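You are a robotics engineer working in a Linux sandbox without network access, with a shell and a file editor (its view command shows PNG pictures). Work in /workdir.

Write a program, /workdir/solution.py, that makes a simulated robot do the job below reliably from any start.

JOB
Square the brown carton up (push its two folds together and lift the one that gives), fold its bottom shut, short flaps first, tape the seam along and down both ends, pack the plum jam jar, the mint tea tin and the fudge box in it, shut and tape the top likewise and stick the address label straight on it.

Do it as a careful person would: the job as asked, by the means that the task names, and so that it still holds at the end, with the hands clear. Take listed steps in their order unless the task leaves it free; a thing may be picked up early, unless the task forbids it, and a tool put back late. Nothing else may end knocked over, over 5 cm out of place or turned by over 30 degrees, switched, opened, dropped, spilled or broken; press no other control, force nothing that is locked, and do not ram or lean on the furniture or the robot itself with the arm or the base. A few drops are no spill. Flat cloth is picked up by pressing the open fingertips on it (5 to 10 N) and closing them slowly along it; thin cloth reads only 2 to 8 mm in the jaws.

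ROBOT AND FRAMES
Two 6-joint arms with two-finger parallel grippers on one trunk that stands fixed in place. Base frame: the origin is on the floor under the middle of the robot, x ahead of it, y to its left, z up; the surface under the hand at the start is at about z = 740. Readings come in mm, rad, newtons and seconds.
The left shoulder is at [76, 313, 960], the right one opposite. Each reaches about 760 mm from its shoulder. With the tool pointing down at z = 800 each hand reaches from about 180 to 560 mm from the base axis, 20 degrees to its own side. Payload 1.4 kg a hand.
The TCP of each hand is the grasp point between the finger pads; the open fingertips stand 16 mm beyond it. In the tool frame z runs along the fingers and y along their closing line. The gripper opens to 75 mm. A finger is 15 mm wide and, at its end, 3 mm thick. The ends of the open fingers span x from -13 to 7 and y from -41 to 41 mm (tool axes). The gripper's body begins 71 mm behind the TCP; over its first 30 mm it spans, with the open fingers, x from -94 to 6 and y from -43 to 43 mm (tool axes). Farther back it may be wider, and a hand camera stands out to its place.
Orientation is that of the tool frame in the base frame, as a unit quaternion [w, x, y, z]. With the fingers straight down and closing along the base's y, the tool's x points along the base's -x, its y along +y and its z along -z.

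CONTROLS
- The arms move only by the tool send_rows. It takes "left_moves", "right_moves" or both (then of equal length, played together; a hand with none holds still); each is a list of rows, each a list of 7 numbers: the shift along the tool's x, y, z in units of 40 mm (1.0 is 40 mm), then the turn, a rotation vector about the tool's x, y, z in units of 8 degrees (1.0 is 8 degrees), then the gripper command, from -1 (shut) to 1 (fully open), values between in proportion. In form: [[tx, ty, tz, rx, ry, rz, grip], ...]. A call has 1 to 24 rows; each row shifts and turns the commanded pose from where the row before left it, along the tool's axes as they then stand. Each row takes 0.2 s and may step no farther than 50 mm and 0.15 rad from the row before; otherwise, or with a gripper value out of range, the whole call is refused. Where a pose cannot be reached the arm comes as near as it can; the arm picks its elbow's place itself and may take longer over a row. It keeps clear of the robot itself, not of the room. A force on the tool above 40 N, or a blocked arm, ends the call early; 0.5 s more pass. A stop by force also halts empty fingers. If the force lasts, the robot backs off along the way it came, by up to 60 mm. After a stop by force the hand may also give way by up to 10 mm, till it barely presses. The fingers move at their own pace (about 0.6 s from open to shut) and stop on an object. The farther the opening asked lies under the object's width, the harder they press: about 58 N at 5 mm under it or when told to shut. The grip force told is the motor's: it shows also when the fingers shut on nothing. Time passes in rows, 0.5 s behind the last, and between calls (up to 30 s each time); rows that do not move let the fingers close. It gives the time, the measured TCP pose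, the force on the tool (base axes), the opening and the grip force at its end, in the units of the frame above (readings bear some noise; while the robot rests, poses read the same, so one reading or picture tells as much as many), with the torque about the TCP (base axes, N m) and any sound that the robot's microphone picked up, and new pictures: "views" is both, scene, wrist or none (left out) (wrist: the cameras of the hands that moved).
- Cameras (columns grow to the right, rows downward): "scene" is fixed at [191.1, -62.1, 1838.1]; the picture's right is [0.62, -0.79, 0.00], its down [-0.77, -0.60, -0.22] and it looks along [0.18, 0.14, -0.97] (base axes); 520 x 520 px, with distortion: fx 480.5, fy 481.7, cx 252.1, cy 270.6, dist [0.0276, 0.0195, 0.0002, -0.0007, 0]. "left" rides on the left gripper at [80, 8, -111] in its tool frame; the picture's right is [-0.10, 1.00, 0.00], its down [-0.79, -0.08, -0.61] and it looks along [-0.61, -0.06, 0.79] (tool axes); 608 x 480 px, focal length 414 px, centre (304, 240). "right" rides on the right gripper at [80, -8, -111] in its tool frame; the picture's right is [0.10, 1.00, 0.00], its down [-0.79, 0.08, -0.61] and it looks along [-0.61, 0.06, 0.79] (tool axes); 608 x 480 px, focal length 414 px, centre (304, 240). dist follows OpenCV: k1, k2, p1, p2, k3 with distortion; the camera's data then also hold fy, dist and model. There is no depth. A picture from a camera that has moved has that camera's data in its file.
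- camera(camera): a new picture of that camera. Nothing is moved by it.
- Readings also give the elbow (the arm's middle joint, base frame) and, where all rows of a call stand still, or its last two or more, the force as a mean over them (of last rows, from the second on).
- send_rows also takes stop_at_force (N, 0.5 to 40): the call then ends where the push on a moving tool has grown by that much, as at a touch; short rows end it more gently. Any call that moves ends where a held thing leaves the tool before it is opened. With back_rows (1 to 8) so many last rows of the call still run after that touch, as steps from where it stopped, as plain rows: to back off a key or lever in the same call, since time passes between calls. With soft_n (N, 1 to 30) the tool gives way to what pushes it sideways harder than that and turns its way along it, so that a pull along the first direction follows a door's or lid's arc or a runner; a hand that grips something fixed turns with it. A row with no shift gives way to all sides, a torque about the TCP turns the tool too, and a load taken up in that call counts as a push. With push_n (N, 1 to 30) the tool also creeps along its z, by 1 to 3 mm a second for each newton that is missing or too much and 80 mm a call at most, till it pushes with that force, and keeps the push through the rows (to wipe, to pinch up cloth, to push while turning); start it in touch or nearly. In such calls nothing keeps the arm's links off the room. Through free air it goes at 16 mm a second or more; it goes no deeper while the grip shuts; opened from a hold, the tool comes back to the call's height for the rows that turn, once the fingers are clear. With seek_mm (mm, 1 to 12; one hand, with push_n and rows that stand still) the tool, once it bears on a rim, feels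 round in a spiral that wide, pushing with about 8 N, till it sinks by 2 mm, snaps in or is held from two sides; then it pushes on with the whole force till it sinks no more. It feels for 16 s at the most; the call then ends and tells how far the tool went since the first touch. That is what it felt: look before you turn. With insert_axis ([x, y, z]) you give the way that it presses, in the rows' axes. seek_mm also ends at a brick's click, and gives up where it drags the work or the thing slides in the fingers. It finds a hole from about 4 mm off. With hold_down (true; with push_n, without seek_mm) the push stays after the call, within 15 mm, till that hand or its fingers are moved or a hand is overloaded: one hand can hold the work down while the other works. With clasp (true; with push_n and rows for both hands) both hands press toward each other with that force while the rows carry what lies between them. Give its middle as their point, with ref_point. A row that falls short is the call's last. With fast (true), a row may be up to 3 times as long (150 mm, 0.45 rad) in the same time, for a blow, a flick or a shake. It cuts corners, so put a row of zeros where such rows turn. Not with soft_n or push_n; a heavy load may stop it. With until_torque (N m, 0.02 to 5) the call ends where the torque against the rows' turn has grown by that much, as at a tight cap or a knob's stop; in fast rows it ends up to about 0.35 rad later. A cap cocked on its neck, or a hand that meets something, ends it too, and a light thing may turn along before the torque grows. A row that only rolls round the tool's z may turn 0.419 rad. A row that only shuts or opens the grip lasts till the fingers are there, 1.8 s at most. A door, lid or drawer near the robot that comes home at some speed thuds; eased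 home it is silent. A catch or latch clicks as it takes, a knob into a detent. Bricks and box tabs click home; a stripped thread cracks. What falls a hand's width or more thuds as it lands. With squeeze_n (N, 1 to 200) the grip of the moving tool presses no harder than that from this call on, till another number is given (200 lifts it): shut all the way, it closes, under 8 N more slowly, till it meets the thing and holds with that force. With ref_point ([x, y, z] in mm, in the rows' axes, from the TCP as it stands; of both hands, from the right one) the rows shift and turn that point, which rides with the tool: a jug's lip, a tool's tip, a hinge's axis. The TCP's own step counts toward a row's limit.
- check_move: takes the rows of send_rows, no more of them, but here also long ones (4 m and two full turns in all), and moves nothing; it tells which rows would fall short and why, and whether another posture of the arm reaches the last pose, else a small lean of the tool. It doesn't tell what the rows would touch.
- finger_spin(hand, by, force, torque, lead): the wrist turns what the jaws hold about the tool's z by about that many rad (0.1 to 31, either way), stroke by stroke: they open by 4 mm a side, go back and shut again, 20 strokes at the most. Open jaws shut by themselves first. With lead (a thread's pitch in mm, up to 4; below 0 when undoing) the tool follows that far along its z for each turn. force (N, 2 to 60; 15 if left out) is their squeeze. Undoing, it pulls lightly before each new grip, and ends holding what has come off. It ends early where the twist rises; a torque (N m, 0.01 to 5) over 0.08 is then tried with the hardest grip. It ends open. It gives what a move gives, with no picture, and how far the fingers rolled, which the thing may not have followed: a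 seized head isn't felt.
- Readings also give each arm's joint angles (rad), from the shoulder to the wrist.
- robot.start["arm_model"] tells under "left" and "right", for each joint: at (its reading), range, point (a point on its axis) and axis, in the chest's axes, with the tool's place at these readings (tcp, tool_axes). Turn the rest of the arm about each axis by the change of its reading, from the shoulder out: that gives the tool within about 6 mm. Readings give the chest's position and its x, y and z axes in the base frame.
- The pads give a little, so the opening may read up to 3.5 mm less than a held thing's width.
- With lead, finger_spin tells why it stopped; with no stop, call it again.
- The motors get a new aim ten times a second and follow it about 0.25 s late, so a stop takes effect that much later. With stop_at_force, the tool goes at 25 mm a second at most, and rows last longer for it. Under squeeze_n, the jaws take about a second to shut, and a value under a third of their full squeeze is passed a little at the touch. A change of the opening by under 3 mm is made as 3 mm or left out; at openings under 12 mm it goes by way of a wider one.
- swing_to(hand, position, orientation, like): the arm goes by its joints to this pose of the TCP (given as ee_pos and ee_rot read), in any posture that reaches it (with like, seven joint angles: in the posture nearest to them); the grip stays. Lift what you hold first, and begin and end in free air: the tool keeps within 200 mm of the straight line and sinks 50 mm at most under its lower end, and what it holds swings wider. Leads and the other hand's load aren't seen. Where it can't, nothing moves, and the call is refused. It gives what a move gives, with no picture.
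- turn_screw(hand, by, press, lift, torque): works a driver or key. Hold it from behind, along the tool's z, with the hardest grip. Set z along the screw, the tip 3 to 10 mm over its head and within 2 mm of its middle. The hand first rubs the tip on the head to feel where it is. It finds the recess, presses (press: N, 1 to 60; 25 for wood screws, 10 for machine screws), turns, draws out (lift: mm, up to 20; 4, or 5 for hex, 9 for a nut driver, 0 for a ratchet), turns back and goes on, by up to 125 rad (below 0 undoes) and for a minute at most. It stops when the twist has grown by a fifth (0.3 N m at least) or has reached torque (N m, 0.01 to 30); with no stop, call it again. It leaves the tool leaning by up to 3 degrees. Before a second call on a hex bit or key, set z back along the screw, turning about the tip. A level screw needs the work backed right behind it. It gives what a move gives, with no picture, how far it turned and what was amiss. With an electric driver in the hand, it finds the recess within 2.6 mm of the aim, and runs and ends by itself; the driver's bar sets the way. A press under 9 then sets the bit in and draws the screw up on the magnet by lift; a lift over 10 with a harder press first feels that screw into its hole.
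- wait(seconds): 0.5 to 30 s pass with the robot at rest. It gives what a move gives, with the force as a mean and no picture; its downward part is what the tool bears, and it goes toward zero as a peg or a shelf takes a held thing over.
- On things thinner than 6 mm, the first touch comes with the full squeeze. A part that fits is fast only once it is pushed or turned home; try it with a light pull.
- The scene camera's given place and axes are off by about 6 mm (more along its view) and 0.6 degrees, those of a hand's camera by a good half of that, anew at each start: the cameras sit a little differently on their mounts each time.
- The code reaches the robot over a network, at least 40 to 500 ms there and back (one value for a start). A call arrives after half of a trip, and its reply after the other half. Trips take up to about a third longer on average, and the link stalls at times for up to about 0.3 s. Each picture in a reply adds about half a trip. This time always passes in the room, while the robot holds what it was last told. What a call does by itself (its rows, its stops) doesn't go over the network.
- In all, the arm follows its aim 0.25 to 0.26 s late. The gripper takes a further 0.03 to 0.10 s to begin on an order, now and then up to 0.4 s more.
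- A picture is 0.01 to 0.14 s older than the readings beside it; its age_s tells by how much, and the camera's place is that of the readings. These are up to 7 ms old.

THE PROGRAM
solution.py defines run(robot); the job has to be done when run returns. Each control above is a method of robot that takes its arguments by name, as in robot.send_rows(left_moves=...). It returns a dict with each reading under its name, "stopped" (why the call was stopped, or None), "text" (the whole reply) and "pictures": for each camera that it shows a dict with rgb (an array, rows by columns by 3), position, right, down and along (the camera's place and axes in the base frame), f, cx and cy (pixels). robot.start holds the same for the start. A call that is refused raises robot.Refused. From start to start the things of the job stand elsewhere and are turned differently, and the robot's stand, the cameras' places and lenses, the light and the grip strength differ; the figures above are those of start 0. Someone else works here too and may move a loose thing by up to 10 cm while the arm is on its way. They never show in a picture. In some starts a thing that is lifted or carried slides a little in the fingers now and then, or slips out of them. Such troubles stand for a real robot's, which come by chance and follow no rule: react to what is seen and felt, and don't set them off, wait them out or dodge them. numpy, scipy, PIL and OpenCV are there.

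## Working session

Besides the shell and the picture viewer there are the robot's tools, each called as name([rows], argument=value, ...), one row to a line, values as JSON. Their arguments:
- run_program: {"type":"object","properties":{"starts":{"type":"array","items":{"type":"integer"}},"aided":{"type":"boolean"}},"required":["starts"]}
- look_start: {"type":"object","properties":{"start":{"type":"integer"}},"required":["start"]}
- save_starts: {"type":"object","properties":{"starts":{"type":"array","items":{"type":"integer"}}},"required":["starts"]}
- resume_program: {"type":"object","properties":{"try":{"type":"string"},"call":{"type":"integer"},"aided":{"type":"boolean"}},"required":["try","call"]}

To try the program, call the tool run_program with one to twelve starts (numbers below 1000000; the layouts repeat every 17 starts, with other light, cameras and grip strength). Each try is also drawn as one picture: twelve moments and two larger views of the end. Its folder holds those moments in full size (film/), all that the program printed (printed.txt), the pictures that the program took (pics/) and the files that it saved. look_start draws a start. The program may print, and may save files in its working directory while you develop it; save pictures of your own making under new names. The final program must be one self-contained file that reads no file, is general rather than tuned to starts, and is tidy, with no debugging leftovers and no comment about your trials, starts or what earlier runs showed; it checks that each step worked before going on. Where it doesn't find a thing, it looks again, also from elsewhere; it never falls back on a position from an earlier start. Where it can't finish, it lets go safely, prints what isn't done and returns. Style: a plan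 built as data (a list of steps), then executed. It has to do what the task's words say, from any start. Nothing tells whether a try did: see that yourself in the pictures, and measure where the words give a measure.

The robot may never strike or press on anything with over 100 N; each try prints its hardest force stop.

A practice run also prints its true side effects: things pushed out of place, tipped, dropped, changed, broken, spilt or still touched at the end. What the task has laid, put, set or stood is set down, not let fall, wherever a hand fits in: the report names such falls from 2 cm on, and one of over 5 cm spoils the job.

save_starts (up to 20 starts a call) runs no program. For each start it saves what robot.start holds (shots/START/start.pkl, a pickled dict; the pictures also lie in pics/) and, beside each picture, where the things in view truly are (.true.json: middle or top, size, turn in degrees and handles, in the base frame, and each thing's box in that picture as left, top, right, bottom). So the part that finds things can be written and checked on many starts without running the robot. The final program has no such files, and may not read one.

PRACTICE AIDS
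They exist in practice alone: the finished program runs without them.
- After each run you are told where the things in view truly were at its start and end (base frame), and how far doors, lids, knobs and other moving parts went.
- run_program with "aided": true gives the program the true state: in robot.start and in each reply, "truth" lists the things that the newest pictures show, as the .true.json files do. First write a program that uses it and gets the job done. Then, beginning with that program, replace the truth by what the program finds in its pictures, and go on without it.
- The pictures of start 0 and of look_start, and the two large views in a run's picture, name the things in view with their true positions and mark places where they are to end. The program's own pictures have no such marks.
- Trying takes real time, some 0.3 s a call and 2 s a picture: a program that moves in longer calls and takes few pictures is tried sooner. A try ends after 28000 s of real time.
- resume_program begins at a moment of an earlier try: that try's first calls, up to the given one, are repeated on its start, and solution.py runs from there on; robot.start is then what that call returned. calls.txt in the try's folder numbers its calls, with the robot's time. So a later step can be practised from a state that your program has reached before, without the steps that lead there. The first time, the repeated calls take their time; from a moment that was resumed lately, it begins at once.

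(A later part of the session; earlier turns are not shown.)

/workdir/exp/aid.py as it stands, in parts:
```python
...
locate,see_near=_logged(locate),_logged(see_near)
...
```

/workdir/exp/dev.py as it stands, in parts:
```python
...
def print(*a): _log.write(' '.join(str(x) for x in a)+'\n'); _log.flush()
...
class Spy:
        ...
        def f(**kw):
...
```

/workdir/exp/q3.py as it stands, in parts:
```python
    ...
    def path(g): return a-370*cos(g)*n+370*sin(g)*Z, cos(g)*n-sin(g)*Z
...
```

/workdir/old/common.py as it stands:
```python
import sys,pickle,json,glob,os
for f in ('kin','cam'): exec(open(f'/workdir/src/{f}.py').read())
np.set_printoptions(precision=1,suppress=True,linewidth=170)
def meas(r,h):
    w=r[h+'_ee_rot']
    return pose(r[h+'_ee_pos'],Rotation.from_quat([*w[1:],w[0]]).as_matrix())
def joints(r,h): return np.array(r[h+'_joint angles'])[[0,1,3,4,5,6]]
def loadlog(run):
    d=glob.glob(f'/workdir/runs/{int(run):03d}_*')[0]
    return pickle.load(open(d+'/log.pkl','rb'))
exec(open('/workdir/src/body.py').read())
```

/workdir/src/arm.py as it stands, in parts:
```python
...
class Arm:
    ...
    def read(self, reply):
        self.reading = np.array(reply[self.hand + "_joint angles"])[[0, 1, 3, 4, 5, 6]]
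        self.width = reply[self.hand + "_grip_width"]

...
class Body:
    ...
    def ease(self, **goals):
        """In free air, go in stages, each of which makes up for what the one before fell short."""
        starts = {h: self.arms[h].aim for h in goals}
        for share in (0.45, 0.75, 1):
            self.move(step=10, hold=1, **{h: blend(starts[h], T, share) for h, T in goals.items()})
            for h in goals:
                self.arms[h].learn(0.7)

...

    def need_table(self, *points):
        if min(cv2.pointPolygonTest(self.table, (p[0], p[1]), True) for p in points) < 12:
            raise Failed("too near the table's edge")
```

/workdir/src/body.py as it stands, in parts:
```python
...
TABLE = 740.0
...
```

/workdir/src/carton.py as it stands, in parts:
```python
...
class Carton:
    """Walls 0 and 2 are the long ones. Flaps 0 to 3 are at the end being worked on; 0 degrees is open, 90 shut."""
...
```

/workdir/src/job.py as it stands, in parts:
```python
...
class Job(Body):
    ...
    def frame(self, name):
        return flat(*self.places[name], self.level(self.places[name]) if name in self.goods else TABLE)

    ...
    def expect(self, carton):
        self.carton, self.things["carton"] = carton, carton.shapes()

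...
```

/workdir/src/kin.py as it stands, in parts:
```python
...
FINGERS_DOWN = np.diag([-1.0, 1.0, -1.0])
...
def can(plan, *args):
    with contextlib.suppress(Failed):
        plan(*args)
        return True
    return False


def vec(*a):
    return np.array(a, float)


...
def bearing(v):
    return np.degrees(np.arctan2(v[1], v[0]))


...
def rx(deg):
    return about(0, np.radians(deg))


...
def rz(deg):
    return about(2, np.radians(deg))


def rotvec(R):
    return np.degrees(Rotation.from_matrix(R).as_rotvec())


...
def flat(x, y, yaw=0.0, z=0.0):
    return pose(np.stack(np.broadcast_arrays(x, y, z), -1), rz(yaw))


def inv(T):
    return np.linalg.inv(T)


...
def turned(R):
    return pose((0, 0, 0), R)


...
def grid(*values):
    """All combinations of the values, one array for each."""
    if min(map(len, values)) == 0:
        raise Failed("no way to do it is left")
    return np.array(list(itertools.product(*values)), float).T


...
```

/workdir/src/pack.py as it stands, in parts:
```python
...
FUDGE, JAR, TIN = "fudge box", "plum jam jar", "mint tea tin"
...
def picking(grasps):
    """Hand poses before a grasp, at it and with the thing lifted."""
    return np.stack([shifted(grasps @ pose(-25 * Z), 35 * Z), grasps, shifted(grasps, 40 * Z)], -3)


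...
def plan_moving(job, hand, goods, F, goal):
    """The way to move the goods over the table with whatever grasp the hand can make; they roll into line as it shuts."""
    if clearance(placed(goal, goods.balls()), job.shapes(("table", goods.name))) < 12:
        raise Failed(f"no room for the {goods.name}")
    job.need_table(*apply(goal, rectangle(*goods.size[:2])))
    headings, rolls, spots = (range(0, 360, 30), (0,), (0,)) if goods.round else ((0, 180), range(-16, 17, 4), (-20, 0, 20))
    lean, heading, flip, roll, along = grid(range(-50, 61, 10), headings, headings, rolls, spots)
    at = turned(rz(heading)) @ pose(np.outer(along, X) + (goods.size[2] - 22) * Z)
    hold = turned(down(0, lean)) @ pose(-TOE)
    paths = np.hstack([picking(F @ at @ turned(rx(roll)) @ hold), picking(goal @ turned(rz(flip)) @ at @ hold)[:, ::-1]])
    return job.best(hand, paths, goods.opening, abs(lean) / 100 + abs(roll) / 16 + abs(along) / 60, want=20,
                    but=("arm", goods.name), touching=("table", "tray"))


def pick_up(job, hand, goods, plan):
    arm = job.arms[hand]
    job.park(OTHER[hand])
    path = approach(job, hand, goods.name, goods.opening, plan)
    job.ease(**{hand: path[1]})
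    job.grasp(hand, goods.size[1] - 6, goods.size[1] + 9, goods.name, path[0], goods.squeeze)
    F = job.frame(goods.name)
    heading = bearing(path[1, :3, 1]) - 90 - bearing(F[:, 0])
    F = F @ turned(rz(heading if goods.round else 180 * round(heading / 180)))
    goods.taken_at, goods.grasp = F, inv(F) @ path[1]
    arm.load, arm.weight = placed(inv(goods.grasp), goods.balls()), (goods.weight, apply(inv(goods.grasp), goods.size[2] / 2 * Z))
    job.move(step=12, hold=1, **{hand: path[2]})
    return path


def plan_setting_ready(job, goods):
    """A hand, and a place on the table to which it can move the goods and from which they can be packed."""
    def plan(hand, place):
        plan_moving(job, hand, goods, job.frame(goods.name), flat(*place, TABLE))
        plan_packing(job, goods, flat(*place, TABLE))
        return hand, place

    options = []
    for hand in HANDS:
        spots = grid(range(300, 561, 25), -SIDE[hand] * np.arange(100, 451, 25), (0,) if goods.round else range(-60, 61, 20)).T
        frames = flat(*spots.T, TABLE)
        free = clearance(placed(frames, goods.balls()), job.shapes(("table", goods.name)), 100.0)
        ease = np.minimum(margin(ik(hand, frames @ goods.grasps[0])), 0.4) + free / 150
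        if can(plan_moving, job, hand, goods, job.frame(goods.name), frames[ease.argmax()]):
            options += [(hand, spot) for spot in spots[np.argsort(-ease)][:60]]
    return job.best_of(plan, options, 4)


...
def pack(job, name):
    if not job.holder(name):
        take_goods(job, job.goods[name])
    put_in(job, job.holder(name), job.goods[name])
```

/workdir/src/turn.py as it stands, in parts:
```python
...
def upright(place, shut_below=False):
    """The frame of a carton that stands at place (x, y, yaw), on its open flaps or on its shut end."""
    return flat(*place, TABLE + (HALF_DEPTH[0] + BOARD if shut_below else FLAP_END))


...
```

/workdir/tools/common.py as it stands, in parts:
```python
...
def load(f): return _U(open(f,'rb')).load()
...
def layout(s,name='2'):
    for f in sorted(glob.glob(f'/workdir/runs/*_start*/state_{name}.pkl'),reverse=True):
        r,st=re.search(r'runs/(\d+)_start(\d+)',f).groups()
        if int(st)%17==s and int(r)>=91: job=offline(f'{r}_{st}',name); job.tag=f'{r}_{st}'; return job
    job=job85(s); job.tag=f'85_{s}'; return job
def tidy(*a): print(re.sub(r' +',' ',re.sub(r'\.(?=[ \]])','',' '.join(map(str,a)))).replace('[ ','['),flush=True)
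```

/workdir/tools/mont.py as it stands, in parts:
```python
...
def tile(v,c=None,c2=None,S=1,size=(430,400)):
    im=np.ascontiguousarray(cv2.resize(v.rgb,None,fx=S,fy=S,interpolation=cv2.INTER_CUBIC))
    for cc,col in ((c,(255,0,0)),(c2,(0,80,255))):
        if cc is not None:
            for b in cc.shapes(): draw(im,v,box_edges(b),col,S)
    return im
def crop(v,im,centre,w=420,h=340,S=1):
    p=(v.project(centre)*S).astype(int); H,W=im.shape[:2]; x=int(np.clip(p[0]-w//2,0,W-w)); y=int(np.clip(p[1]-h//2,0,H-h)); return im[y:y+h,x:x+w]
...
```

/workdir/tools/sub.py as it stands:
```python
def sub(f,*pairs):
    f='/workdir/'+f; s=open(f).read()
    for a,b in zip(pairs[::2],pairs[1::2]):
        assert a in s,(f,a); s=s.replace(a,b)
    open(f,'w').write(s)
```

```bash
cd /workdir; sed -n 1,59p src/find.py; cat src/fit.py | sed -n 1,88p | grep -A3 "^def " | grep -v "^--" | cut -c1-170 | grep -E "^def|\"\"\""; cat tools/mont.py | head -30; ls runs/096_start125/pics | tail -150 | grep png | tr '\n' ' ' | cut -c1-600
```

```text
# ---------------------------------------------------------------- finding things on the table

# Colours are told against the table's: log(red / green), log(blue / green), log(green).
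GREEN, BROWN, PINK, ORANGE = (0, 0, 0), (0.41, -0.15, -0.1), (0.42, 0.02, -0.3), (0.52, -0.4, -0.15)
YELLOW, GOLD, MINT, BLUE = (0.35, -0.56, 0.05), (0.41, -0.6, -0.15), (-0.19, -0.06, -0.43), (-0.17, 0.49, -0.4)
WHITE, SLATE = (0.18, 0.15, 0.35), (0.15, 0.18, -0.75)
COLOUR_SPREAD = np.float32([0.08, 0.1, 0.33])
CELL = 4.0


def tints(rgb):
    light = np.log(cv2.GaussianBlur(rgb, (3, 3), 0).astype(np.float32) + 4)
    return np.dstack([light[..., 0] - light[..., 1], light[..., 2] - light[..., 1], light[..., 1]])


def table_tint(views):
    """The commonest green of one camera's pictures."""
    pixels = np.vstack([tints(v.rgb)[::4, ::4].reshape(-1, 3) for v in views])
    pixels = pixels[(pixels[:, 0] + 0.4 * pixels[:, 1] < -0.12) & (pixels[:, 1] < -0.04) & (pixels[:, 2] > 3.9)]
    if len(pixels) < 200:
        raise Failed("the table is not in sight")
    tint = np.median(pixels, 0)
    for _ in range(6):
        tint = np.median(pixels[norm((pixels - tint) / COLOUR_SPREAD) < 1.2], 0)
    return tint


def likeness(view, colour):
    off = (tints(view.rgb) - view.tint - np.float32(colour)) / COLOUR_SPREAD
    return np.exp(-0.5 * np.sum(off * off, -1))


def colour_share(views, colour, points):
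    """How well the colour fits at a grid of points, trusting steep looks most."""
    total, weights = 0, 0.03
    for view in views:
        rays = unit(points - view.T[:3, 3])
        weight = view.sample(points, view.mask.astype(np.float32)) * rays[..., 2] ** 2 * (rays @ view.T[:3, 2] > 0.5)
        total, weights = total + weight * view.sample(points, likeness(view, colour)), weights + weight
    return np.float32(total / weights)


class Kind:
    """How a thing looks in its frame: level patches of colour with their weights, its edges, and its bulk."""

    def __init__(self, yaws, patches, edges, solids=(), shape=Box):
        self.yaws, self.patches, self.edges = yaws, patches, np.vstack(edges)
        self.solids, self.shape = solids, shape

    def shapes(self, F):
        return [self.shape(F @ T, size) for T, size in self.solids]

    def search(self, views, centre, reach):
        """The place within reach of the centre where the colours fit best, and how well."""
        size = int(max(norm(polygon[:, :2]).max() for _, polygon, _ in self.patches) / CELL) + 2
        axis = CELL * np.arange(-size - int(reach / CELL), size + int(reach / CELL) + 1)
        ground = np.stack(np.broadcast_arrays(centre[0] + axis[:, None], centre[1] + axis, TABLE), -1)
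        layers = {(colour, polygon[0, 2]) for colour, polygon, _ in self.patches}
def edge_map(view):
    """For each pixel, the strength and (doubled) direction of the edge there."""
def edge_strength(view, points, tangents, blur):
    """How strongly edges run along the tangents at the points (rows by columns)."""
def loop(points):
    """The segments of a closed line."""
def rectangle(a, b, z=0.0):
def circle(radius, z=0.0, n=20):
def along_segments(segments, step):
    """Points along many sets of like segments, and the direction at each."""
def carried(T, points):
    """Points of a frame, for one pose or many."""
def in_sight(view, points, covers):
def fit_outline(views, outline, guess, spread, covers=lambda x: (), rounds=14, tries=250):
    """The parameters for which outline's segments lie best on the pictures' edges, and how well (0 to 1)."""
exec(open('/workdir/tools/common.py').read())
def tile(v,c=None,c2=None,S=1,size=(430,400)):
    im=np.ascontiguousarray(cv2.resize(v.rgb,None,fx=S,fy=S,interpolation=cv2.INTER_CUBIC))
    for cc,col in ((c,(255,0,0)),(c2,(0,80,255))):
        if cc is not None:
            for b in cc.shapes(): draw(im,v,box_edges(b),col,S)
    return im
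def crop(v,im,centre,w=420,h=340,S=1):
    p=(v.project(centre)*S).astype(int); H,W=im.shape[:2]; x=int(np.clip(p[0]-w//2,0,W-w)); y=int(np.clip(p[1]-h//2,0,H-h)); return im[y:y+h,x:x+w]
if __name__=='__main__':
    rows=[]
    for f in sys.argv[1:]:
        d=load(f); c=d['true']
        rows.append(np.hstack([crop(v,tile(v,S=S),c.T[:3,3],S=S) for v,S in zip(d['views'],(2,1,1))]))
    cv2.imwrite('/tmp/o.png',np.vstack(rows)[...,::-1])
498_left.png 500_left.png 502_scene.png 503_left.png 504_right.png 506_left.png 508_right.png 511_left.png 513_left.png 514_scene.png 516_left.png 518_left.png 520_left.png 521_scene.png 522_scene.png 525_right.png 528_left.png 530_left.png 532_left.png 534_left.png 536_left.png 537_scene.png 538_scene.png 541_right.png 544_left.png 546_left.png 548_left.png 550_left.png 552_left.png 553_scene.png 554_scene.png 557_right.png 560_left.png 562_left.png 564_scene.png 565_left.png 566_right.png 568_left.png 570_right.png 573_left.png 575_left.png 576_scene.png 578_left.png 580_left.png 582_left.pn
```

```bash
cd /workdir; ls runs/096_start125/pics | grep -E "^(38|39|40|41|42)[0-9]_.*png" | tr '\n' ' '; python3 - <<'E'
import cv2,numpy as np,glob
F=[f for f in sorted(glob.glob('/workdir/runs/096_start125/pics/*_left.png')) if 410<=int(f.split('/')[-1][:3])<=420]
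print(F)
cv2.imwrite('/tmp/o.png',np.hstack([cv2.imread(f) for f in F[1:3]]))
E
```

```text
398_scene.png 399_left.png 400_right.png 402_left.png 404_right.png 416_scene.png 417_left.png 418_right.png 420_left.png 422_right.png 425_left.png 427_left.png 428_scene.png ['/workdir/runs/096_start125/pics/417_left.png', '/workdir/runs/096_start125/pics/420_left.png']
```

```bash
cd /workdir; cat > /tmp/a.py <<'E'
exec(open('/workdir/tools/mont.py').read().split("if __name__")[0])
F=sorted(glob.glob('runs/096_start125/data/*locate.pkl')); print([f[-15:] for f in F][:8])
d=load([f for f in F if '0418' in f][0]); V=d['views']; c=vec(530,380,770)
cv2.imwrite('/tmp/o.png',np.hstack([crop(v,tile(v,S=S),c,w=500,h=460,S=S) for v,S in zip(V,(1,1,3))])[...,::-1])
E
python3 /tmp/a.py
```

```text
['0269_locate.pkl', '0387_locate.pkl', '0411_locate.pkl', '0418_locate.pkl', '0422_locate.pkl', '0425_locate.pkl', '0427_locate.pkl', '0434_locate.pkl']
```

View /tmp/o.png

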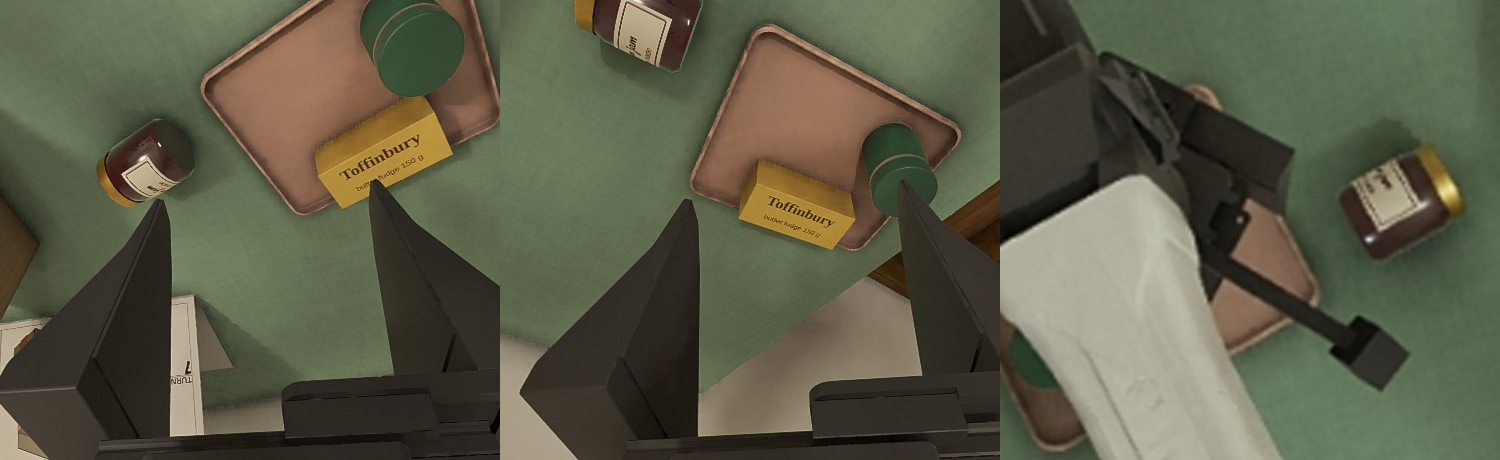

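```bash
cd /workdir; python3 - <<'E'
exec(open('tools/sub.py').read())
sub('src/pack.py','''    headings, rolls, spots = (range(0, 360, 30), (0,), (0,)) if goods.round else ((0, 180), range(-16, 17, 4), (-20, 0, 20))
    lean, heading, flip, roll, along = grid(range(-50, 61, 10), headings, headings, rolls, spots)
''','''    headings = range(0, 360, 30 if goods.round else 180)
    lean, heading, flip, roll, twist, along = grid(range(-50, 61, 10), headings, headings,
                                                   *[(0,)] * 3 if goods.round else (range(-12, 13, 6), (-14, 0, 14), range(-24, 25, 12)))
''','picking(F @ at @ turned(rx(roll)) @ hold)','picking(F @ at @ turned(rz(twist) @ rx(roll)) @ hold)',
'abs(lean) / 100 + abs(roll) / 16 + abs(along) / 60','abs(lean) / 100 + abs(roll) / 16 + abs(twist) / 28 + abs(along) / 60',
'''        frames = flat(*spots.T, TABLE)
''','''        spots = spots[job.on_table(spots) > 65]
        frames = flat(*spots.T, TABLE)
''','''        if can(plan_moving, job, hand, goods, job.frame(goods.name), frames[ease.argmax()]):
''','''        if any(can(plan_moving, job, hand, goods, job.frame(goods.name), F) for F in frames[np.argsort(-ease)[:60:12]]):
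''','goods.size[1] - 6, goods.size[1] + 9','goods.size[1] - 10, goods.size[1] + 9',
'heading = bearing(path[1, :3, 1]) - 90 - bearing(F[:, 0])','heading = bearing(inv(F) @ path[1, :, 1]) - 90')
sub('src/arm.py','''    def need_table(self, *points):
        if min(cv2.pointPolygonTest(self.table, (p[0], p[1]), True) for p in points) < 12:
''','''    def on_table(self, points):
        """How far inside the table's edge the points lie."""
        return np.array([cv2.pointPolygonTest(self.table, (p[0], p[1]), True) for p in points])

    def need_table(self, *points):
        if self.on_table(points).min() < 12:
''')
E
cat > /tmp/a.py <<'E'
exec(open('/workdir/tools/common.py').read())
for s in eval(sys.argv[1]):
    job=layout(s)
    job.expect(Carton(upright((460,50,-15),True),90,[0]*4+[90]*4)); o=''; t=time.time(); g=job.goods[FUDGE]
    job.worth=0; h,p=plan_setting_ready(job,g); w=job.worth; P=plan_moving(job,h,g,job.frame(FUDGE),flat(*p,TABLE))
    tidy(s,h,p,'%.1f'%w,rotvec((inv(job.frame(FUDGE))@P[1])[:3,:3]@FINGERS_DOWN.T),'%.0f'%(time.time()-t))
E
tools/par /tmp/a.py '[1,2,5,6]'; tools/b exp/all.py
```

```text
1 left [350 250 20] -3.5 [-11.7 -29.9 3.1] 0
5 left [425 300 -40] -2.4 [5.9 -30 -1.6] 0
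2 left [425 250 -20] -4.2 [4.9 -39.8 13.4] 0
6 left [350 300 -60] -3.2 [43.1 -5.3 160.7] 0
```

run_program(starts=[136,137,138,140,141,143,144,146,148,150,151,152], aided=true)

```text
start 136: the program ran to its end; ended at 414 s after 146 calls; force stops 0; side effects: none; picture: runs/097_start136/film.png
truly, at the start (base frame, mm): plum jam jar middle [562.0, 210.0, 778.0], turned 177.0 degrees; brown carton inside top [332.0, 12.0, 818.0], turned -97.0 degrees; mint tea tin middle [457.0, 216.0, 779.0], turned 177.0 degrees; fudge box middle [512.0, 298.0, 764.0], turned 179.0 degrees; address label middle [516.0, -343.0, 815.0], turned -106.0 degrees; blue tape gun middle [422.0, -552.0, 769.0], turned -15.0 degrees; label feeder middle [541.0, -350.0, 777.0], turned -106.0 degrees; brown carton right wall middle [352.0, -177.0, 744.0], turned to 2.0 degrees (shut 90.0, open 0.0); brown carton right bottom flap middle [268.0, -166.0, 744.0], turned to -0.0 degrees (shut 90.0, open 0.0); brown carton right top flap middle [437.0, -188.0, 744.0], turned to -0.0 degrees (shut 90.0, open 0.0); brown carton back wall middle [357.0, -142.0, 751.0], turned to 178.0 degrees (shut 90.0, open 0.0); brown carton back bottom flap middle [269.0, -131.0, 751.0], turned to 0.0 degrees (shut 90.0, open 0.0); gift tray middle [509.0, 253.0, 746.0], turned 177.0 degrees; brown carton back top flap middle [445.0, -153.0, 751.0], turned to 0.0 degrees (shut 90.0, open 0.0)
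truly, at the end (base frame, mm): brown carton middle [465.0, -24.0, 742.0], turned -118.0 degrees; plum jam jar middle [562.0, 210.0, 778.0], turned 177.0 degrees; brown carton inside top [426.0, -3.0, 819.0], turned -118.0 degrees; mint tea tin middle [457.0, 216.0, 779.0], turned 177.0 degrees; fudge box middle [512.0, 298.0, 764.0], turned 179.0 degrees; address label middle [516.0, -343.0, 815.0], turned -106.0 degrees; brown carton back wall middle [405.0, -136.0, 825.0], turned to 147.8 degrees (shut 90.0, open 0.0); brown carton right wall middle [383.0, -178.0, 782.0], turned to 32.2 degrees (shut 90.0, open 0.0); brown carton back bottom flap middle [327.0, -94.0, 824.0], turned to 1.5 degrees (shut 90.0, open 0.0); brown carton right bottom flap middle [308.0, -138.0, 782.0], turned to -0.3 degrees (shut 90.0, open 0.0); brown carton back top flap middle [483.0, -178.0, 826.0], turned to -0.2 degrees (shut 90.0, open 0.0); label feeder middle [541.0, -350.0, 777.0], turned -106.0 degrees; blue tape gun middle [422.0, -552.0, 769.0], turned -15.0 degrees; gift tray middle [509.0, 253.0, 746.0], turned 177.0 degrees; brown carton left bottom flap middle [412.0, 58.0, 785.0], turned to 1.0 degrees (shut 90.0, open 0.0)
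truly, parts that move: brown carton right wall turns from 90 (shut) to 0 (open) degrees: 2 at the start, 2 to 53.7 on the way, 32.2 at the end; brown carton right bottom flap turns from 90 (shut) to 0 (open) degrees: -0 at the start, -0.3 to -0 on the way, -0.3 at the end; brown carton right top flap turns from 90 (shut) to 0 (open) degrees: -0 at the start, -0 to -0 on the way, -0 at the end; brown carton back wall turns from 90 (shut) to 0 (open) degrees: 178 at the start, 72.8 to 178 on the way, 147.8 at the end; brown carton back bottom flap turns from 90 (shut) to 0 (open) degrees: 0 at the start, 0 to 4.7 on the way, 1.5 at the end; brown carton back top flap turns from 90 (shut) to 0 (open) degrees: 0 at the start, -0.2 to 0 on the way, -0.2 at the end; brown carton left wall turns from 90 (shut) to 0 (open) degrees: 2 at the start, 2 to 107.2 on the way, 32.2 at the end; brown carton left bottom flap turns from 90 (shut) to 0 (open) degrees: 0 at the start, 0 to 1.1 on the way, 1 at the end

start 137: the program ran to its end; ended at 508 s after 204 calls; force stops 0; side effects: none; picture: runs/097_start137/film.png
truly, at the start (base frame, mm): brown carton middle [375.0, 33.0, 742.0], turned -79.0 degrees; plum jam jar middle [619.0, 331.0, 778.0], turned -176.0 degrees; brown carton inside top [331.0, 24.0, 818.0], turned -79.0 degrees; mint tea tin middle [515.0, 325.0, 779.0], turned -176.0 degrees; fudge box middle [559.0, 413.0, 764.0], turned -174.0 degrees; address label middle [470.0, -307.0, 815.0], turned -81.0 degrees; blue tape gun middle [428.0, -498.0, 769.0], turned 15.0 degrees; label feeder middle [495.0, -303.0, 777.0], turned -81.0 degrees; brown carton right bottom flap middle [327.0, -165.0, 744.0], turned to -0.0 degrees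 (shut 90.0, open 0.0); brown carton back bottom flap middle [317.0, -131.0, 751.0], turned to 0.0 degrees (shut 90.0, open 0.0); brown carton right wall middle [411.0, -149.0, 744.0], turned to 2.0 degrees (shut 90.0, open 0.0); brown carton back wall middle [404.0, -114.0, 751.0], turned to 178.0 degrees (shut 90.0, open 0.0); brown carton right top flap middle [494.0, -132.0, 744.0], turned to -0.0 degrees (shut 90.0, open 0.0); gift tray middle [562.0, 368.0, 746.0], turned -176.0 degrees; brown carton back top flap middle [491.0, -97.0, 751.0], turned to 0.0 degrees (shut 90.0, open 0.0)
truly, at the end (base frame, mm): brown carton middle [443.0, 87.0, 742.0], turned -107.0 degrees; plum jam jar middle [619.0, 331.0, 778.0], turned -176.0 degrees; brown carton inside top [400.0, 101.0, 818.0], turned -107.0 degrees; mint tea tin middle [515.0, 325.0, 779.0], turned -176.0 degrees; fudge box middle [559.0, 413.0, 764.0], turned -174.0 degrees; address label middle [470.0, -307.0, 815.0], turned -81.0 degrees; label feeder middle [495.0, -303.0, 777.0], turned -81.0 degrees; blue tape gun middle [428.0, -498.0, 769.0], turned 15.0 degrees; brown carton left bottom flap middle [372.0, 147.0, 756.0], turned to 0.4 degrees (shut 90.0, open 0.0); brown carton front bottom flap middle [358.0, 114.0, 742.0], turned to 0.0 degrees (shut 90.0, open 0.0); brown carton left wall middle [453.0, 122.0, 757.0], turned to 8.5 degrees (shut 90.0, open 0.0); gift tray middle [562.0, 368.0, 746.0], turned -176.0 degrees; brown carton right wall middle [388.0, -89.0, 753.0], turned to 8.5 degrees (shut 90.0, open 0.0); brown carton right bottom flap middle [307.0, -64.0, 753.0], turned to -0.1 degrees (shut 90.0, open 0.0); brown carton back wall middle [399.0, -54.0, 768.0], turned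 to 171.5 degrees (shut 90.0, open 0.0); brown carton right top flap middle [469.0, -114.0, 753.0], turned to -0.0 degrees (shut 90.0, open 0.0)
truly, parts that move: brown carton right bottom flap turns from 90 (shut) to 0 (open) degrees: -0 at the start, -0.7 to -0 on the way, -0.1 at the end; brown carton back bottom flap turns from 90 (shut) to 0 (open) degrees: 0 at the start, 0 to 3.6 on the way, 0.5 at the end; brown carton right wall turns from 90 (shut) to 0 (open) degrees: 2 at the start, 2 to 48.7 on the way, 8.5 at the end; brown carton back wall turns from 90 (shut) to 0 (open) degrees: 178 at the start, 78.4 to 178 on the way, 171.5 at the end; brown carton right top flap turns from 90 (shut) to 0 (open) degrees: -0 at the start, -0 to -0 on the way, -0 at the end; brown carton back top flap turns from 90 (shut) to 0 (open) degrees: 0 at the start, 0 to 0 on the way, 0 at the end; brown carton left top flap turns from 90 (shut) to 0 (open) degrees: 0 at the start, 0 to 0 on the way, 0 at the end; brown carton left wall turns from 90 (shut) to 0 (open) degrees: 2 at the start, 2 to 101.6 on the way, 8.5 at the end

start 138: the program ran to its end; ended at 1240 s after 560 calls; force stops 0; side effects: none; picture: runs/097_start138/film.png
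truly, at the start (base frame, mm): brown carton middle [463.0, 69.0, 742.0], turned -70.0 degrees; plum jam jar middle [590.0, 291.0, 778.0], turned 120.0 degrees; brown carton inside top [421.0, 54.0, 818.0], turned -70.0 degrees; mint tea tin middle [537.0, 382.0, 779.0], turned 120.0 degrees; fudge box middle [635.0, 381.0, 764.0], turned 122.0 degrees; address label middle [523.0, -301.0, 815.0], turned -90.0 degrees; brown carton front bottom flap middle [379.0, 39.0, 742.0], turned to 0.0 degrees (shut 90.0, open 0.0); brown carton back bottom flap middle [430.0, -103.0, 751.0], turned to 0.0 degrees (shut 90.0, open 0.0); brown carton left bottom flap middle [371.0, 73.0, 748.0], turned to 0.0 degrees (shut 90.0, open 0.0); brown carton right bottom flap middle [446.0, -134.0, 744.0], turned to -0.0 degrees (shut 90.0, open 0.0); brown carton back wall middle [514.0, -73.0, 751.0], turned to 178.0 degrees (shut 90.0, open 0.0); brown carton left wall middle [451.0, 102.0, 748.0], turned to 2.0 degrees (shut 90.0, open 0.0); brown carton left top flap middle [531.0, 130.0, 748.0], turned to 0.0 degrees (shut 90.0, open 0.0); brown carton front top flap middle [547.0, 99.0, 742.0], turned to 0.0 degrees (shut 90.0, open 0.0); brown carton back top flap middle [597.0, -42.0, 751.0], turned to 0.0 degrees (shut 90.0, open 0.0); label feeder middle [549.0, -301.0, 777.0], turned -90.0 degrees
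truly, at the end (base frame, mm): brown carton middle [463.0, 118.0, 792.0], turned -13.0 degrees; plum jam jar middle [590.0, 291.0, 778.0], turned 120.0 degrees; brown carton inside top [446.0, 43.0, 748.0], turned -13.0 degrees; mint tea tin middle [537.0, 382.0, 779.0], turned 120.0 degrees; fudge box middle [429.0, 250.0, 760.0], turned 135.0 degrees; address label middle [523.0, -301.0, 815.0], turned -90.0 degrees; brown carton left top flap middle [338.0, 68.0, 877.0], turned to 1.3 degrees (shut 90.0, open 0.0); brown carton front top flap middle [463.0, 118.0, 881.0], turned to 0.4 degrees (shut 90.0, open 0.0); brown carton left wall middle [337.0, 68.0, 792.0], turned to 89.8 degrees (shut 90.0, open 0.0); brown carton back top flap middle [429.0, -31.0, 881.0], turned to 1.5 degrees (shut 90.0, open 0.0); label feeder middle [549.0, -301.0, 777.0], turned -90.0 degrees; blue tape gun middle [489.0, -485.0, 769.0], turned 5.0 degrees
truly, parts that move: brown carton front bottom flap turns from 90 (shut) to 0 (open) degrees: 0 at the start, 0 to 90.3 on the way, 90.3 at the end; brown carton back bottom flap turns from 90 (shut) to 0 (open) degrees: 0 at the start, -4.3 to 90.3 on the way, 90.3 at the end; brown carton left bottom flap turns from 90 (shut) to 0 (open) degrees: 0 at the start, 0 to 104.9 on the way, 89.9 at the end; brown carton right bottom flap turns from 90 (shut) to 0 (open) degrees: -0 at the start, -0.7 to 165 on the way, 90 at the end; brown carton back wall turns from 90 (shut) to 0 (open) degrees: 178 at the start, 45 to 178 on the way, 90.2 at the end; brown carton left wall turns from 90 (shut) to 0 (open) degrees: 2 at the start, 2 to 135 on the way, 89.8 at the end; brown carton left top flap turns from 90 (shut) to 0 (open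) degrees: 0 at the start, 0 to 1.3 on the way, 1.3 at the end; brown carton front top flap turns from 90 (shut) to 0 (open) degrees: 0 at the start, -4.1 to 2.6 on the way, 0.4 at the end

start 140: the program ran to its end; ended at 1519 s after 728 calls; force stops 0; side effects: none; picture: runs/097_start140/film.png
truly, at the start (base frame, mm): brown carton middle [400.0, 92.0, 742.0], turned -92.0 degrees; plum jam jar middle [444.0, 467.0, 778.0], turned -49.0 degrees; brown carton inside top [356.0, 94.0, 818.0], turned -92.0 degrees; mint tea tin middle [513.0, 389.0, 779.0], turned -49.0 degrees; fudge box middle [416.0, 370.0, 764.0], turned -47.0 degrees; address label middle [465.0, -257.0, 815.0], turned -78.0 degrees; blue tape gun middle [351.0, -447.0, 769.0], turned -2.0 degrees; gift tray middle [450.0, 400.0, 746.0], turned -49.0 degrees; label feeder middle [490.0, -251.0, 777.0], turned -78.0 degrees; brown carton left bottom flap middle [317.0, 130.0, 748.0], turned to 0.0 degrees (shut 90.0, open 0.0); brown carton left wall middle [402.0, 127.0, 748.0], turned to 2.0 degrees (shut 90.0, open 0.0); brown carton front bottom flap middle [311.0, 95.0, 742.0], turned to 0.0 degrees (shut 90.0, open 0.0); brown carton right bottom flap middle [308.0, -90.0, 744.0], turned to -0.0 degrees (shut 90.0, open 0.0); brown carton left top flap middle [486.0, 124.0, 748.0], turned to 0.0 degrees (shut 90.0, open 0.0); brown carton right wall middle [393.0, -93.0, 744.0], turned to 2.0 degrees (shut 90.0, open 0.0); brown carton back bottom flap middle [306.0, -54.0, 751.0], turned to 0.0 degrees (shut 90.0, open 0.0)
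truly, at the end (base frame, mm): brown carton middle [469.0, 147.0, 792.0], turned -15.0 degrees; address label middle [441.0, 49.0, 845.0], turned -104.0 degrees; brown carton left top flap middle [377.0, 91.0, 839.0], turned to 90.0 degrees (shut 90.0, open 0.0); brown carton back top flap middle [438.0, 35.0, 843.0], turned to 90.3 degrees (shut 90.0, open 0.0); brown carton front top flap middle [459.0, 110.0, 843.0], turned to 90.3 degrees (shut 90.0, open 0.0); brown carton left wall middle [340.0, 101.0, 792.0], turned to 90.0 degrees (shut 90.0, open 0.0); brown carton back wall middle [429.0, -2.0, 792.0], turned to 90.0 degrees (shut 90.0, open 0.0); brown carton right top flap middle [520.0, 54.0, 839.0], turned to 90.0 degrees (shut 90.0, open 0.0); brown carton back bottom flap middle [438.0, 35.0, 742.0], turned to 90.0 degrees (shut 90.0, open 0.0); label feeder middle [490.0, -251.0, 777.0], turned -78.0 degrees; brown carton right wall middle [557.0, 43.0, 792.0], turned to 90.0 degrees (shut 90.0, open 0.0); gift tray middle [450.0, 400.0, 746.0], turned -49.0 degrees; blue tape gun middle [340.0, -457.0, 769.0], turned -3.0 degrees
truly, parts that move: brown carton left bottom flap turns from 90 (shut) to 0 (open) degrees: 0 at the start, 0 to 104.5 on the way, 89.7 at the end; brown carton left wall turns from 90 (shut) to 0 (open) degrees: 2 at the start, 2 to 135 on the way, 90 at the end; brown carton front bottom flap turns from 90 (shut) to 0 (open) degrees: 0 at the start, -0.1 to 90.3 on the way, 90 at the end; brown carton right bottom flap turns from 90 (shut) to 0 (open) degrees: -0 at the start, -0.5 to 160.6 on the way, 89.7 at the end; brown carton left top flap turns from 90 (shut) to 0 (open) degrees: 0 at the start, 0 to 161.2 on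 the way, 90 at the end; brown carton right wall turns from 90 (shut) to 0 (open) degrees: 2 at the start, 2 to 135 on the way, 90 at the end; brown carton back bottom flap turns from 90 (shut) to 0 (open) degrees: 0 at the start, -10.5 to 90.3 on the way, 90 at the end; brown carton front top flap turns from 90 (shut) to 0 (open) degrees: 0 at the start, 0 to 90.3 on the way, 90.3 at the end

start 141: the program ran to its end; ended at 467 s after 181 calls; force stops 0; side effects: none; picture: runs/097_start141/film.png
truly, at the start (base frame, mm): brown carton middle [455.0, 100.0, 742.0], turned -90.0 degrees; plum jam jar middle [629.0, 470.0, 778.0], turned -42.0 degrees; brown carton inside top [410.0, 100.0, 818.0], turned -90.0 degrees; mint tea tin middle [707.0, 399.0, 779.0], turned -42.0 degrees; fudge box middle [613.0, 370.0, 764.0], turned -40.0 degrees; address label middle [524.0, -255.0, 815.0], turned -90.0 degrees; brown carton back bottom flap middle [366.0, -50.0, 751.0], turned to 0.0 degrees (shut 90.0, open 0.0); brown carton back wall middle [455.0, -50.0, 751.0], turned to 178.0 degrees (shut 90.0, open 0.0); brown carton front bottom flap middle [366.0, 100.0, 742.0], turned to 0.0 degrees (shut 90.0, open 0.0); brown carton left bottom flap middle [370.0, 135.0, 748.0], turned to 0.0 degrees (shut 90.0, open 0.0); brown carton left wall middle [455.0, 135.0, 748.0], turned to 2.0 degrees (shut 90.0, open 0.0); brown carton back top flap middle [544.0, -50.0, 751.0], turned to 0.0 degrees (shut 90.0, open 0.0); brown carton front top flap middle [544.0, 100.0, 742.0], turned to 0.0 degrees (shut 90.0, open 0.0); brown carton left top flap middle [540.0, 135.0, 748.0], turned to 0.0 degrees (shut 90.0, open 0.0); label feeder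 middle [550.0, -255.0, 777.0], turned -90.0 degrees
truly, at the end (base frame, mm): brown carton middle [460.0, 142.0, 742.0], turned -110.0 degrees; plum jam jar middle [629.0, 470.0, 778.0], turned -42.0 degrees; brown carton inside top [418.0, 157.0, 818.0], turned -110.0 degrees; mint tea tin middle [707.0, 399.0, 779.0], turned -42.0 degrees; fudge box middle [613.0, 370.0, 764.0], turned -40.0 degrees; address label middle [524.0, -255.0, 815.0], turned -90.0 degrees; brown carton left bottom flap middle [392.0, 205.0, 758.0], turned to 0.4 degrees (shut 90.0, open 0.0); blue tape gun middle [490.0, -410.0, 769.0], turned 0.0 degrees; brown carton front bottom flap middle [376.0, 172.0, 742.0], turned to 0.0 degrees (shut 90.0, open 0.0); label feeder middle [550.0, -255.0, 777.0], turned -90.0 degrees; brown carton left wall middle [472.0, 176.0, 758.0], turned to 9.6 degrees (shut 90.0, open 0.0)
truly, parts that move: brown carton back bottom flap turns from 90 (shut) to 0 (open) degrees: 0 at the start, 0 to 3.7 on the way, 0.5 at the end; brown carton back wall turns from 90 (shut) to 0 (open) degrees: 178 at the start, 74.9 to 178 on the way, 170.4 at the end; brown carton front bottom flap turns from 90 (shut) to 0 (open) degrees: 0 at the start, 0 to 0.9 on the way, 0 at the end; brown carton left bottom flap turns from 90 (shut) to 0 (open) degrees: 0 at the start, 0 to 0.5 on the way, 0.4 at the end; brown carton left wall turns from 90 (shut) to 0 (open) degrees: 2 at the start, 2 to 105.1 on the way, 9.6 at the end; brown carton back top flap turns from 90 (shut) to 0 (open) degrees: 0 at the start, 0 to 0 on the way, 0 at the end; brown carton front top flap turns from 90 (shut) to 0 (open) degrees: 0 at the start, 0 to 0.5 on the way, 0.4 at the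 end; brown carton left top flap turns from 90 (shut) to 0 (open) degrees: 0 at the start, 0 to 0 on the way, -0 at the end

start 143: the program ran to its end; ended at 167 s after 59 calls; force stops 0; side effects: none; picture: runs/097_start143/film.png
truly, at the start (base frame, mm): brown carton middle [521.0, 78.0, 742.0], turned -70.0 degrees; plum jam jar middle [443.0, 323.0, 778.0], turned 57.0 degrees; brown carton inside top [480.0, 63.0, 818.0], turned -70.0 degrees; mint tea tin middle [499.0, 412.0, 779.0], turned 57.0 degrees; fudge box middle [544.0, 324.0, 764.0], turned 59.0 degrees; address label middle [559.0, -257.0, 815.0], turned -98.0 degrees; brown carton front bottom flap middle [438.0, 47.0, 742.0], turned to 0.0 degrees (shut 90.0, open 0.0); brown carton left bottom flap middle [430.0, 82.0, 748.0], turned to 0.0 degrees (shut 90.0, open 0.0); brown carton back bottom flap middle [490.0, -93.0, 751.0], turned to 0.0 degrees (shut 90.0, open 0.0); brown carton right bottom flap middle [506.0, -125.0, 744.0], turned to -0.0 degrees (shut 90.0, open 0.0); brown carton left wall middle [509.0, 111.0, 748.0], turned to 2.0 degrees (shut 90.0, open 0.0); brown carton back wall middle [574.0, -62.0, 751.0], turned to 178.0 degrees (shut 90.0, open 0.0); gift tray middle [506.0, 348.0, 746.0], turned 57.0 degrees; brown carton left top flap middle [589.0, 141.0, 748.0], turned to 0.0 degrees (shut 90.0, open 0.0); brown carton front top flap middle [605.0, 109.0, 742.0], turned to 0.0 degrees (shut 90.0, open 0.0); label feeder middle [585.0, -260.0, 777.0], turned -98.0 degrees
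truly, at the end (base frame, mm): brown carton middle [521.0, 78.0, 742.0], turned -70.0 degrees; plum jam jar middle [443.0, 323.0, 778.0], turned 57.0 degrees; brown carton inside top [480.0, 63.0, 818.0], turned -70.0 degrees; mint tea tin middle [499.0, 412.0, 779.0], turned 57.0 degrees; fudge box middle [544.0, 324.0, 764.0], turned 59.0 degrees; address label middle [559.0, -257.0, 815.0], turned -98.0 degrees; gift tray middle [506.0, 348.0, 746.0], turned 57.0 degrees; blue tape gun middle [527.0, -447.0, 769.0], turned -15.0 degrees; label feeder middle [585.0, -260.0, 777.0], turned -98.0 degrees
truly, parts that move: brown carton front bottom flap turns from 90 (shut) to 0 (open) degrees: 0 at the start, 0 to 0 on the way, 0 at the end; brown carton left bottom flap turns from 90 (shut) to 0 (open) degrees: 0 at the start, 0 to 0 on the way, 0 at the end; brown carton back bottom flap turns from 90 (shut) to 0 (open) degrees: 0 at the start, 0 to 0 on the way, 0 at the end; brown carton right bottom flap turns from 90 (shut) to 0 (open) degrees: -0 at the start, -0 to -0 on the way, -0 at the end; brown carton left wall turns from 90 (shut) to 0 (open) degrees: 2 at the start, 2 to 2 on the way, 2 at the end; brown carton back wall turns from 90 (shut) to 0 (open) degrees: 178 at the start, 178 to 178 on the way, 178 at the end; brown carton left top flap turns from 90 (shut) to 0 (open) degrees: 0 at the start, 0 to 0 on the way, 0 at the end; brown carton front top flap turns from 90 (shut) to 0 (open) degrees: 0 at the start, 0 to 0 on the way, 0 at the end

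start 144: the program ran to its end; ended at 1954 s after 769 calls; force stops 0; side effects: none; picture: runs/097_start144/film.png
truly, at the start (base frame, mm): brown carton middle [382.0, 91.0, 742.0], turned -75.0 degrees; plum jam jar middle [616.0, 450.0, 778.0], turned -108.0 degrees; brown carton inside top [339.0, 79.0, 818.0], turned -75.0 degrees; mint tea tin middle [583.0, 350.0, 779.0], turned -108.0 degrees; fudge box middle [518.0, 424.0, 764.0], turned -106.0 degrees; address label middle [537.0, -268.0, 815.0], turned -85.0 degrees; brown carton back bottom flap middle [336.0, -77.0, 751.0], turned to 0.0 degrees (shut 90.0, open 0.0); brown carton front bottom flap middle [296.0, 67.0, 742.0], turned to 0.0 degrees (shut 90.0, open 0.0); brown carton left bottom flap middle [290.0, 102.0, 748.0], turned to 0.0 degrees (shut 90.0, open 0.0); brown carton back wall middle [421.0, -54.0, 751.0], turned to 178.0 degrees (shut 90.0, open 0.0); brown carton left wall middle [372.0, 125.0, 748.0], turned to 2.0 degrees (shut 90.0, open 0.0); brown carton back top flap middle [507.0, -30.0, 751.0], turned to 0.0 degrees (shut 90.0, open 0.0); brown carton front top flap middle [467.0, 114.0, 742.0], turned to 0.0 degrees (shut 90.0, open 0.0); brown carton left top flap middle [454.0, 147.0, 748.0], turned to 0.0 degrees (shut 90.0, open 0.0); label feeder middle [563.0, -266.0, 777.0], turned -85.0 degrees; gift tray middle [561.0, 410.0, 746.0], turned -108.0 degrees
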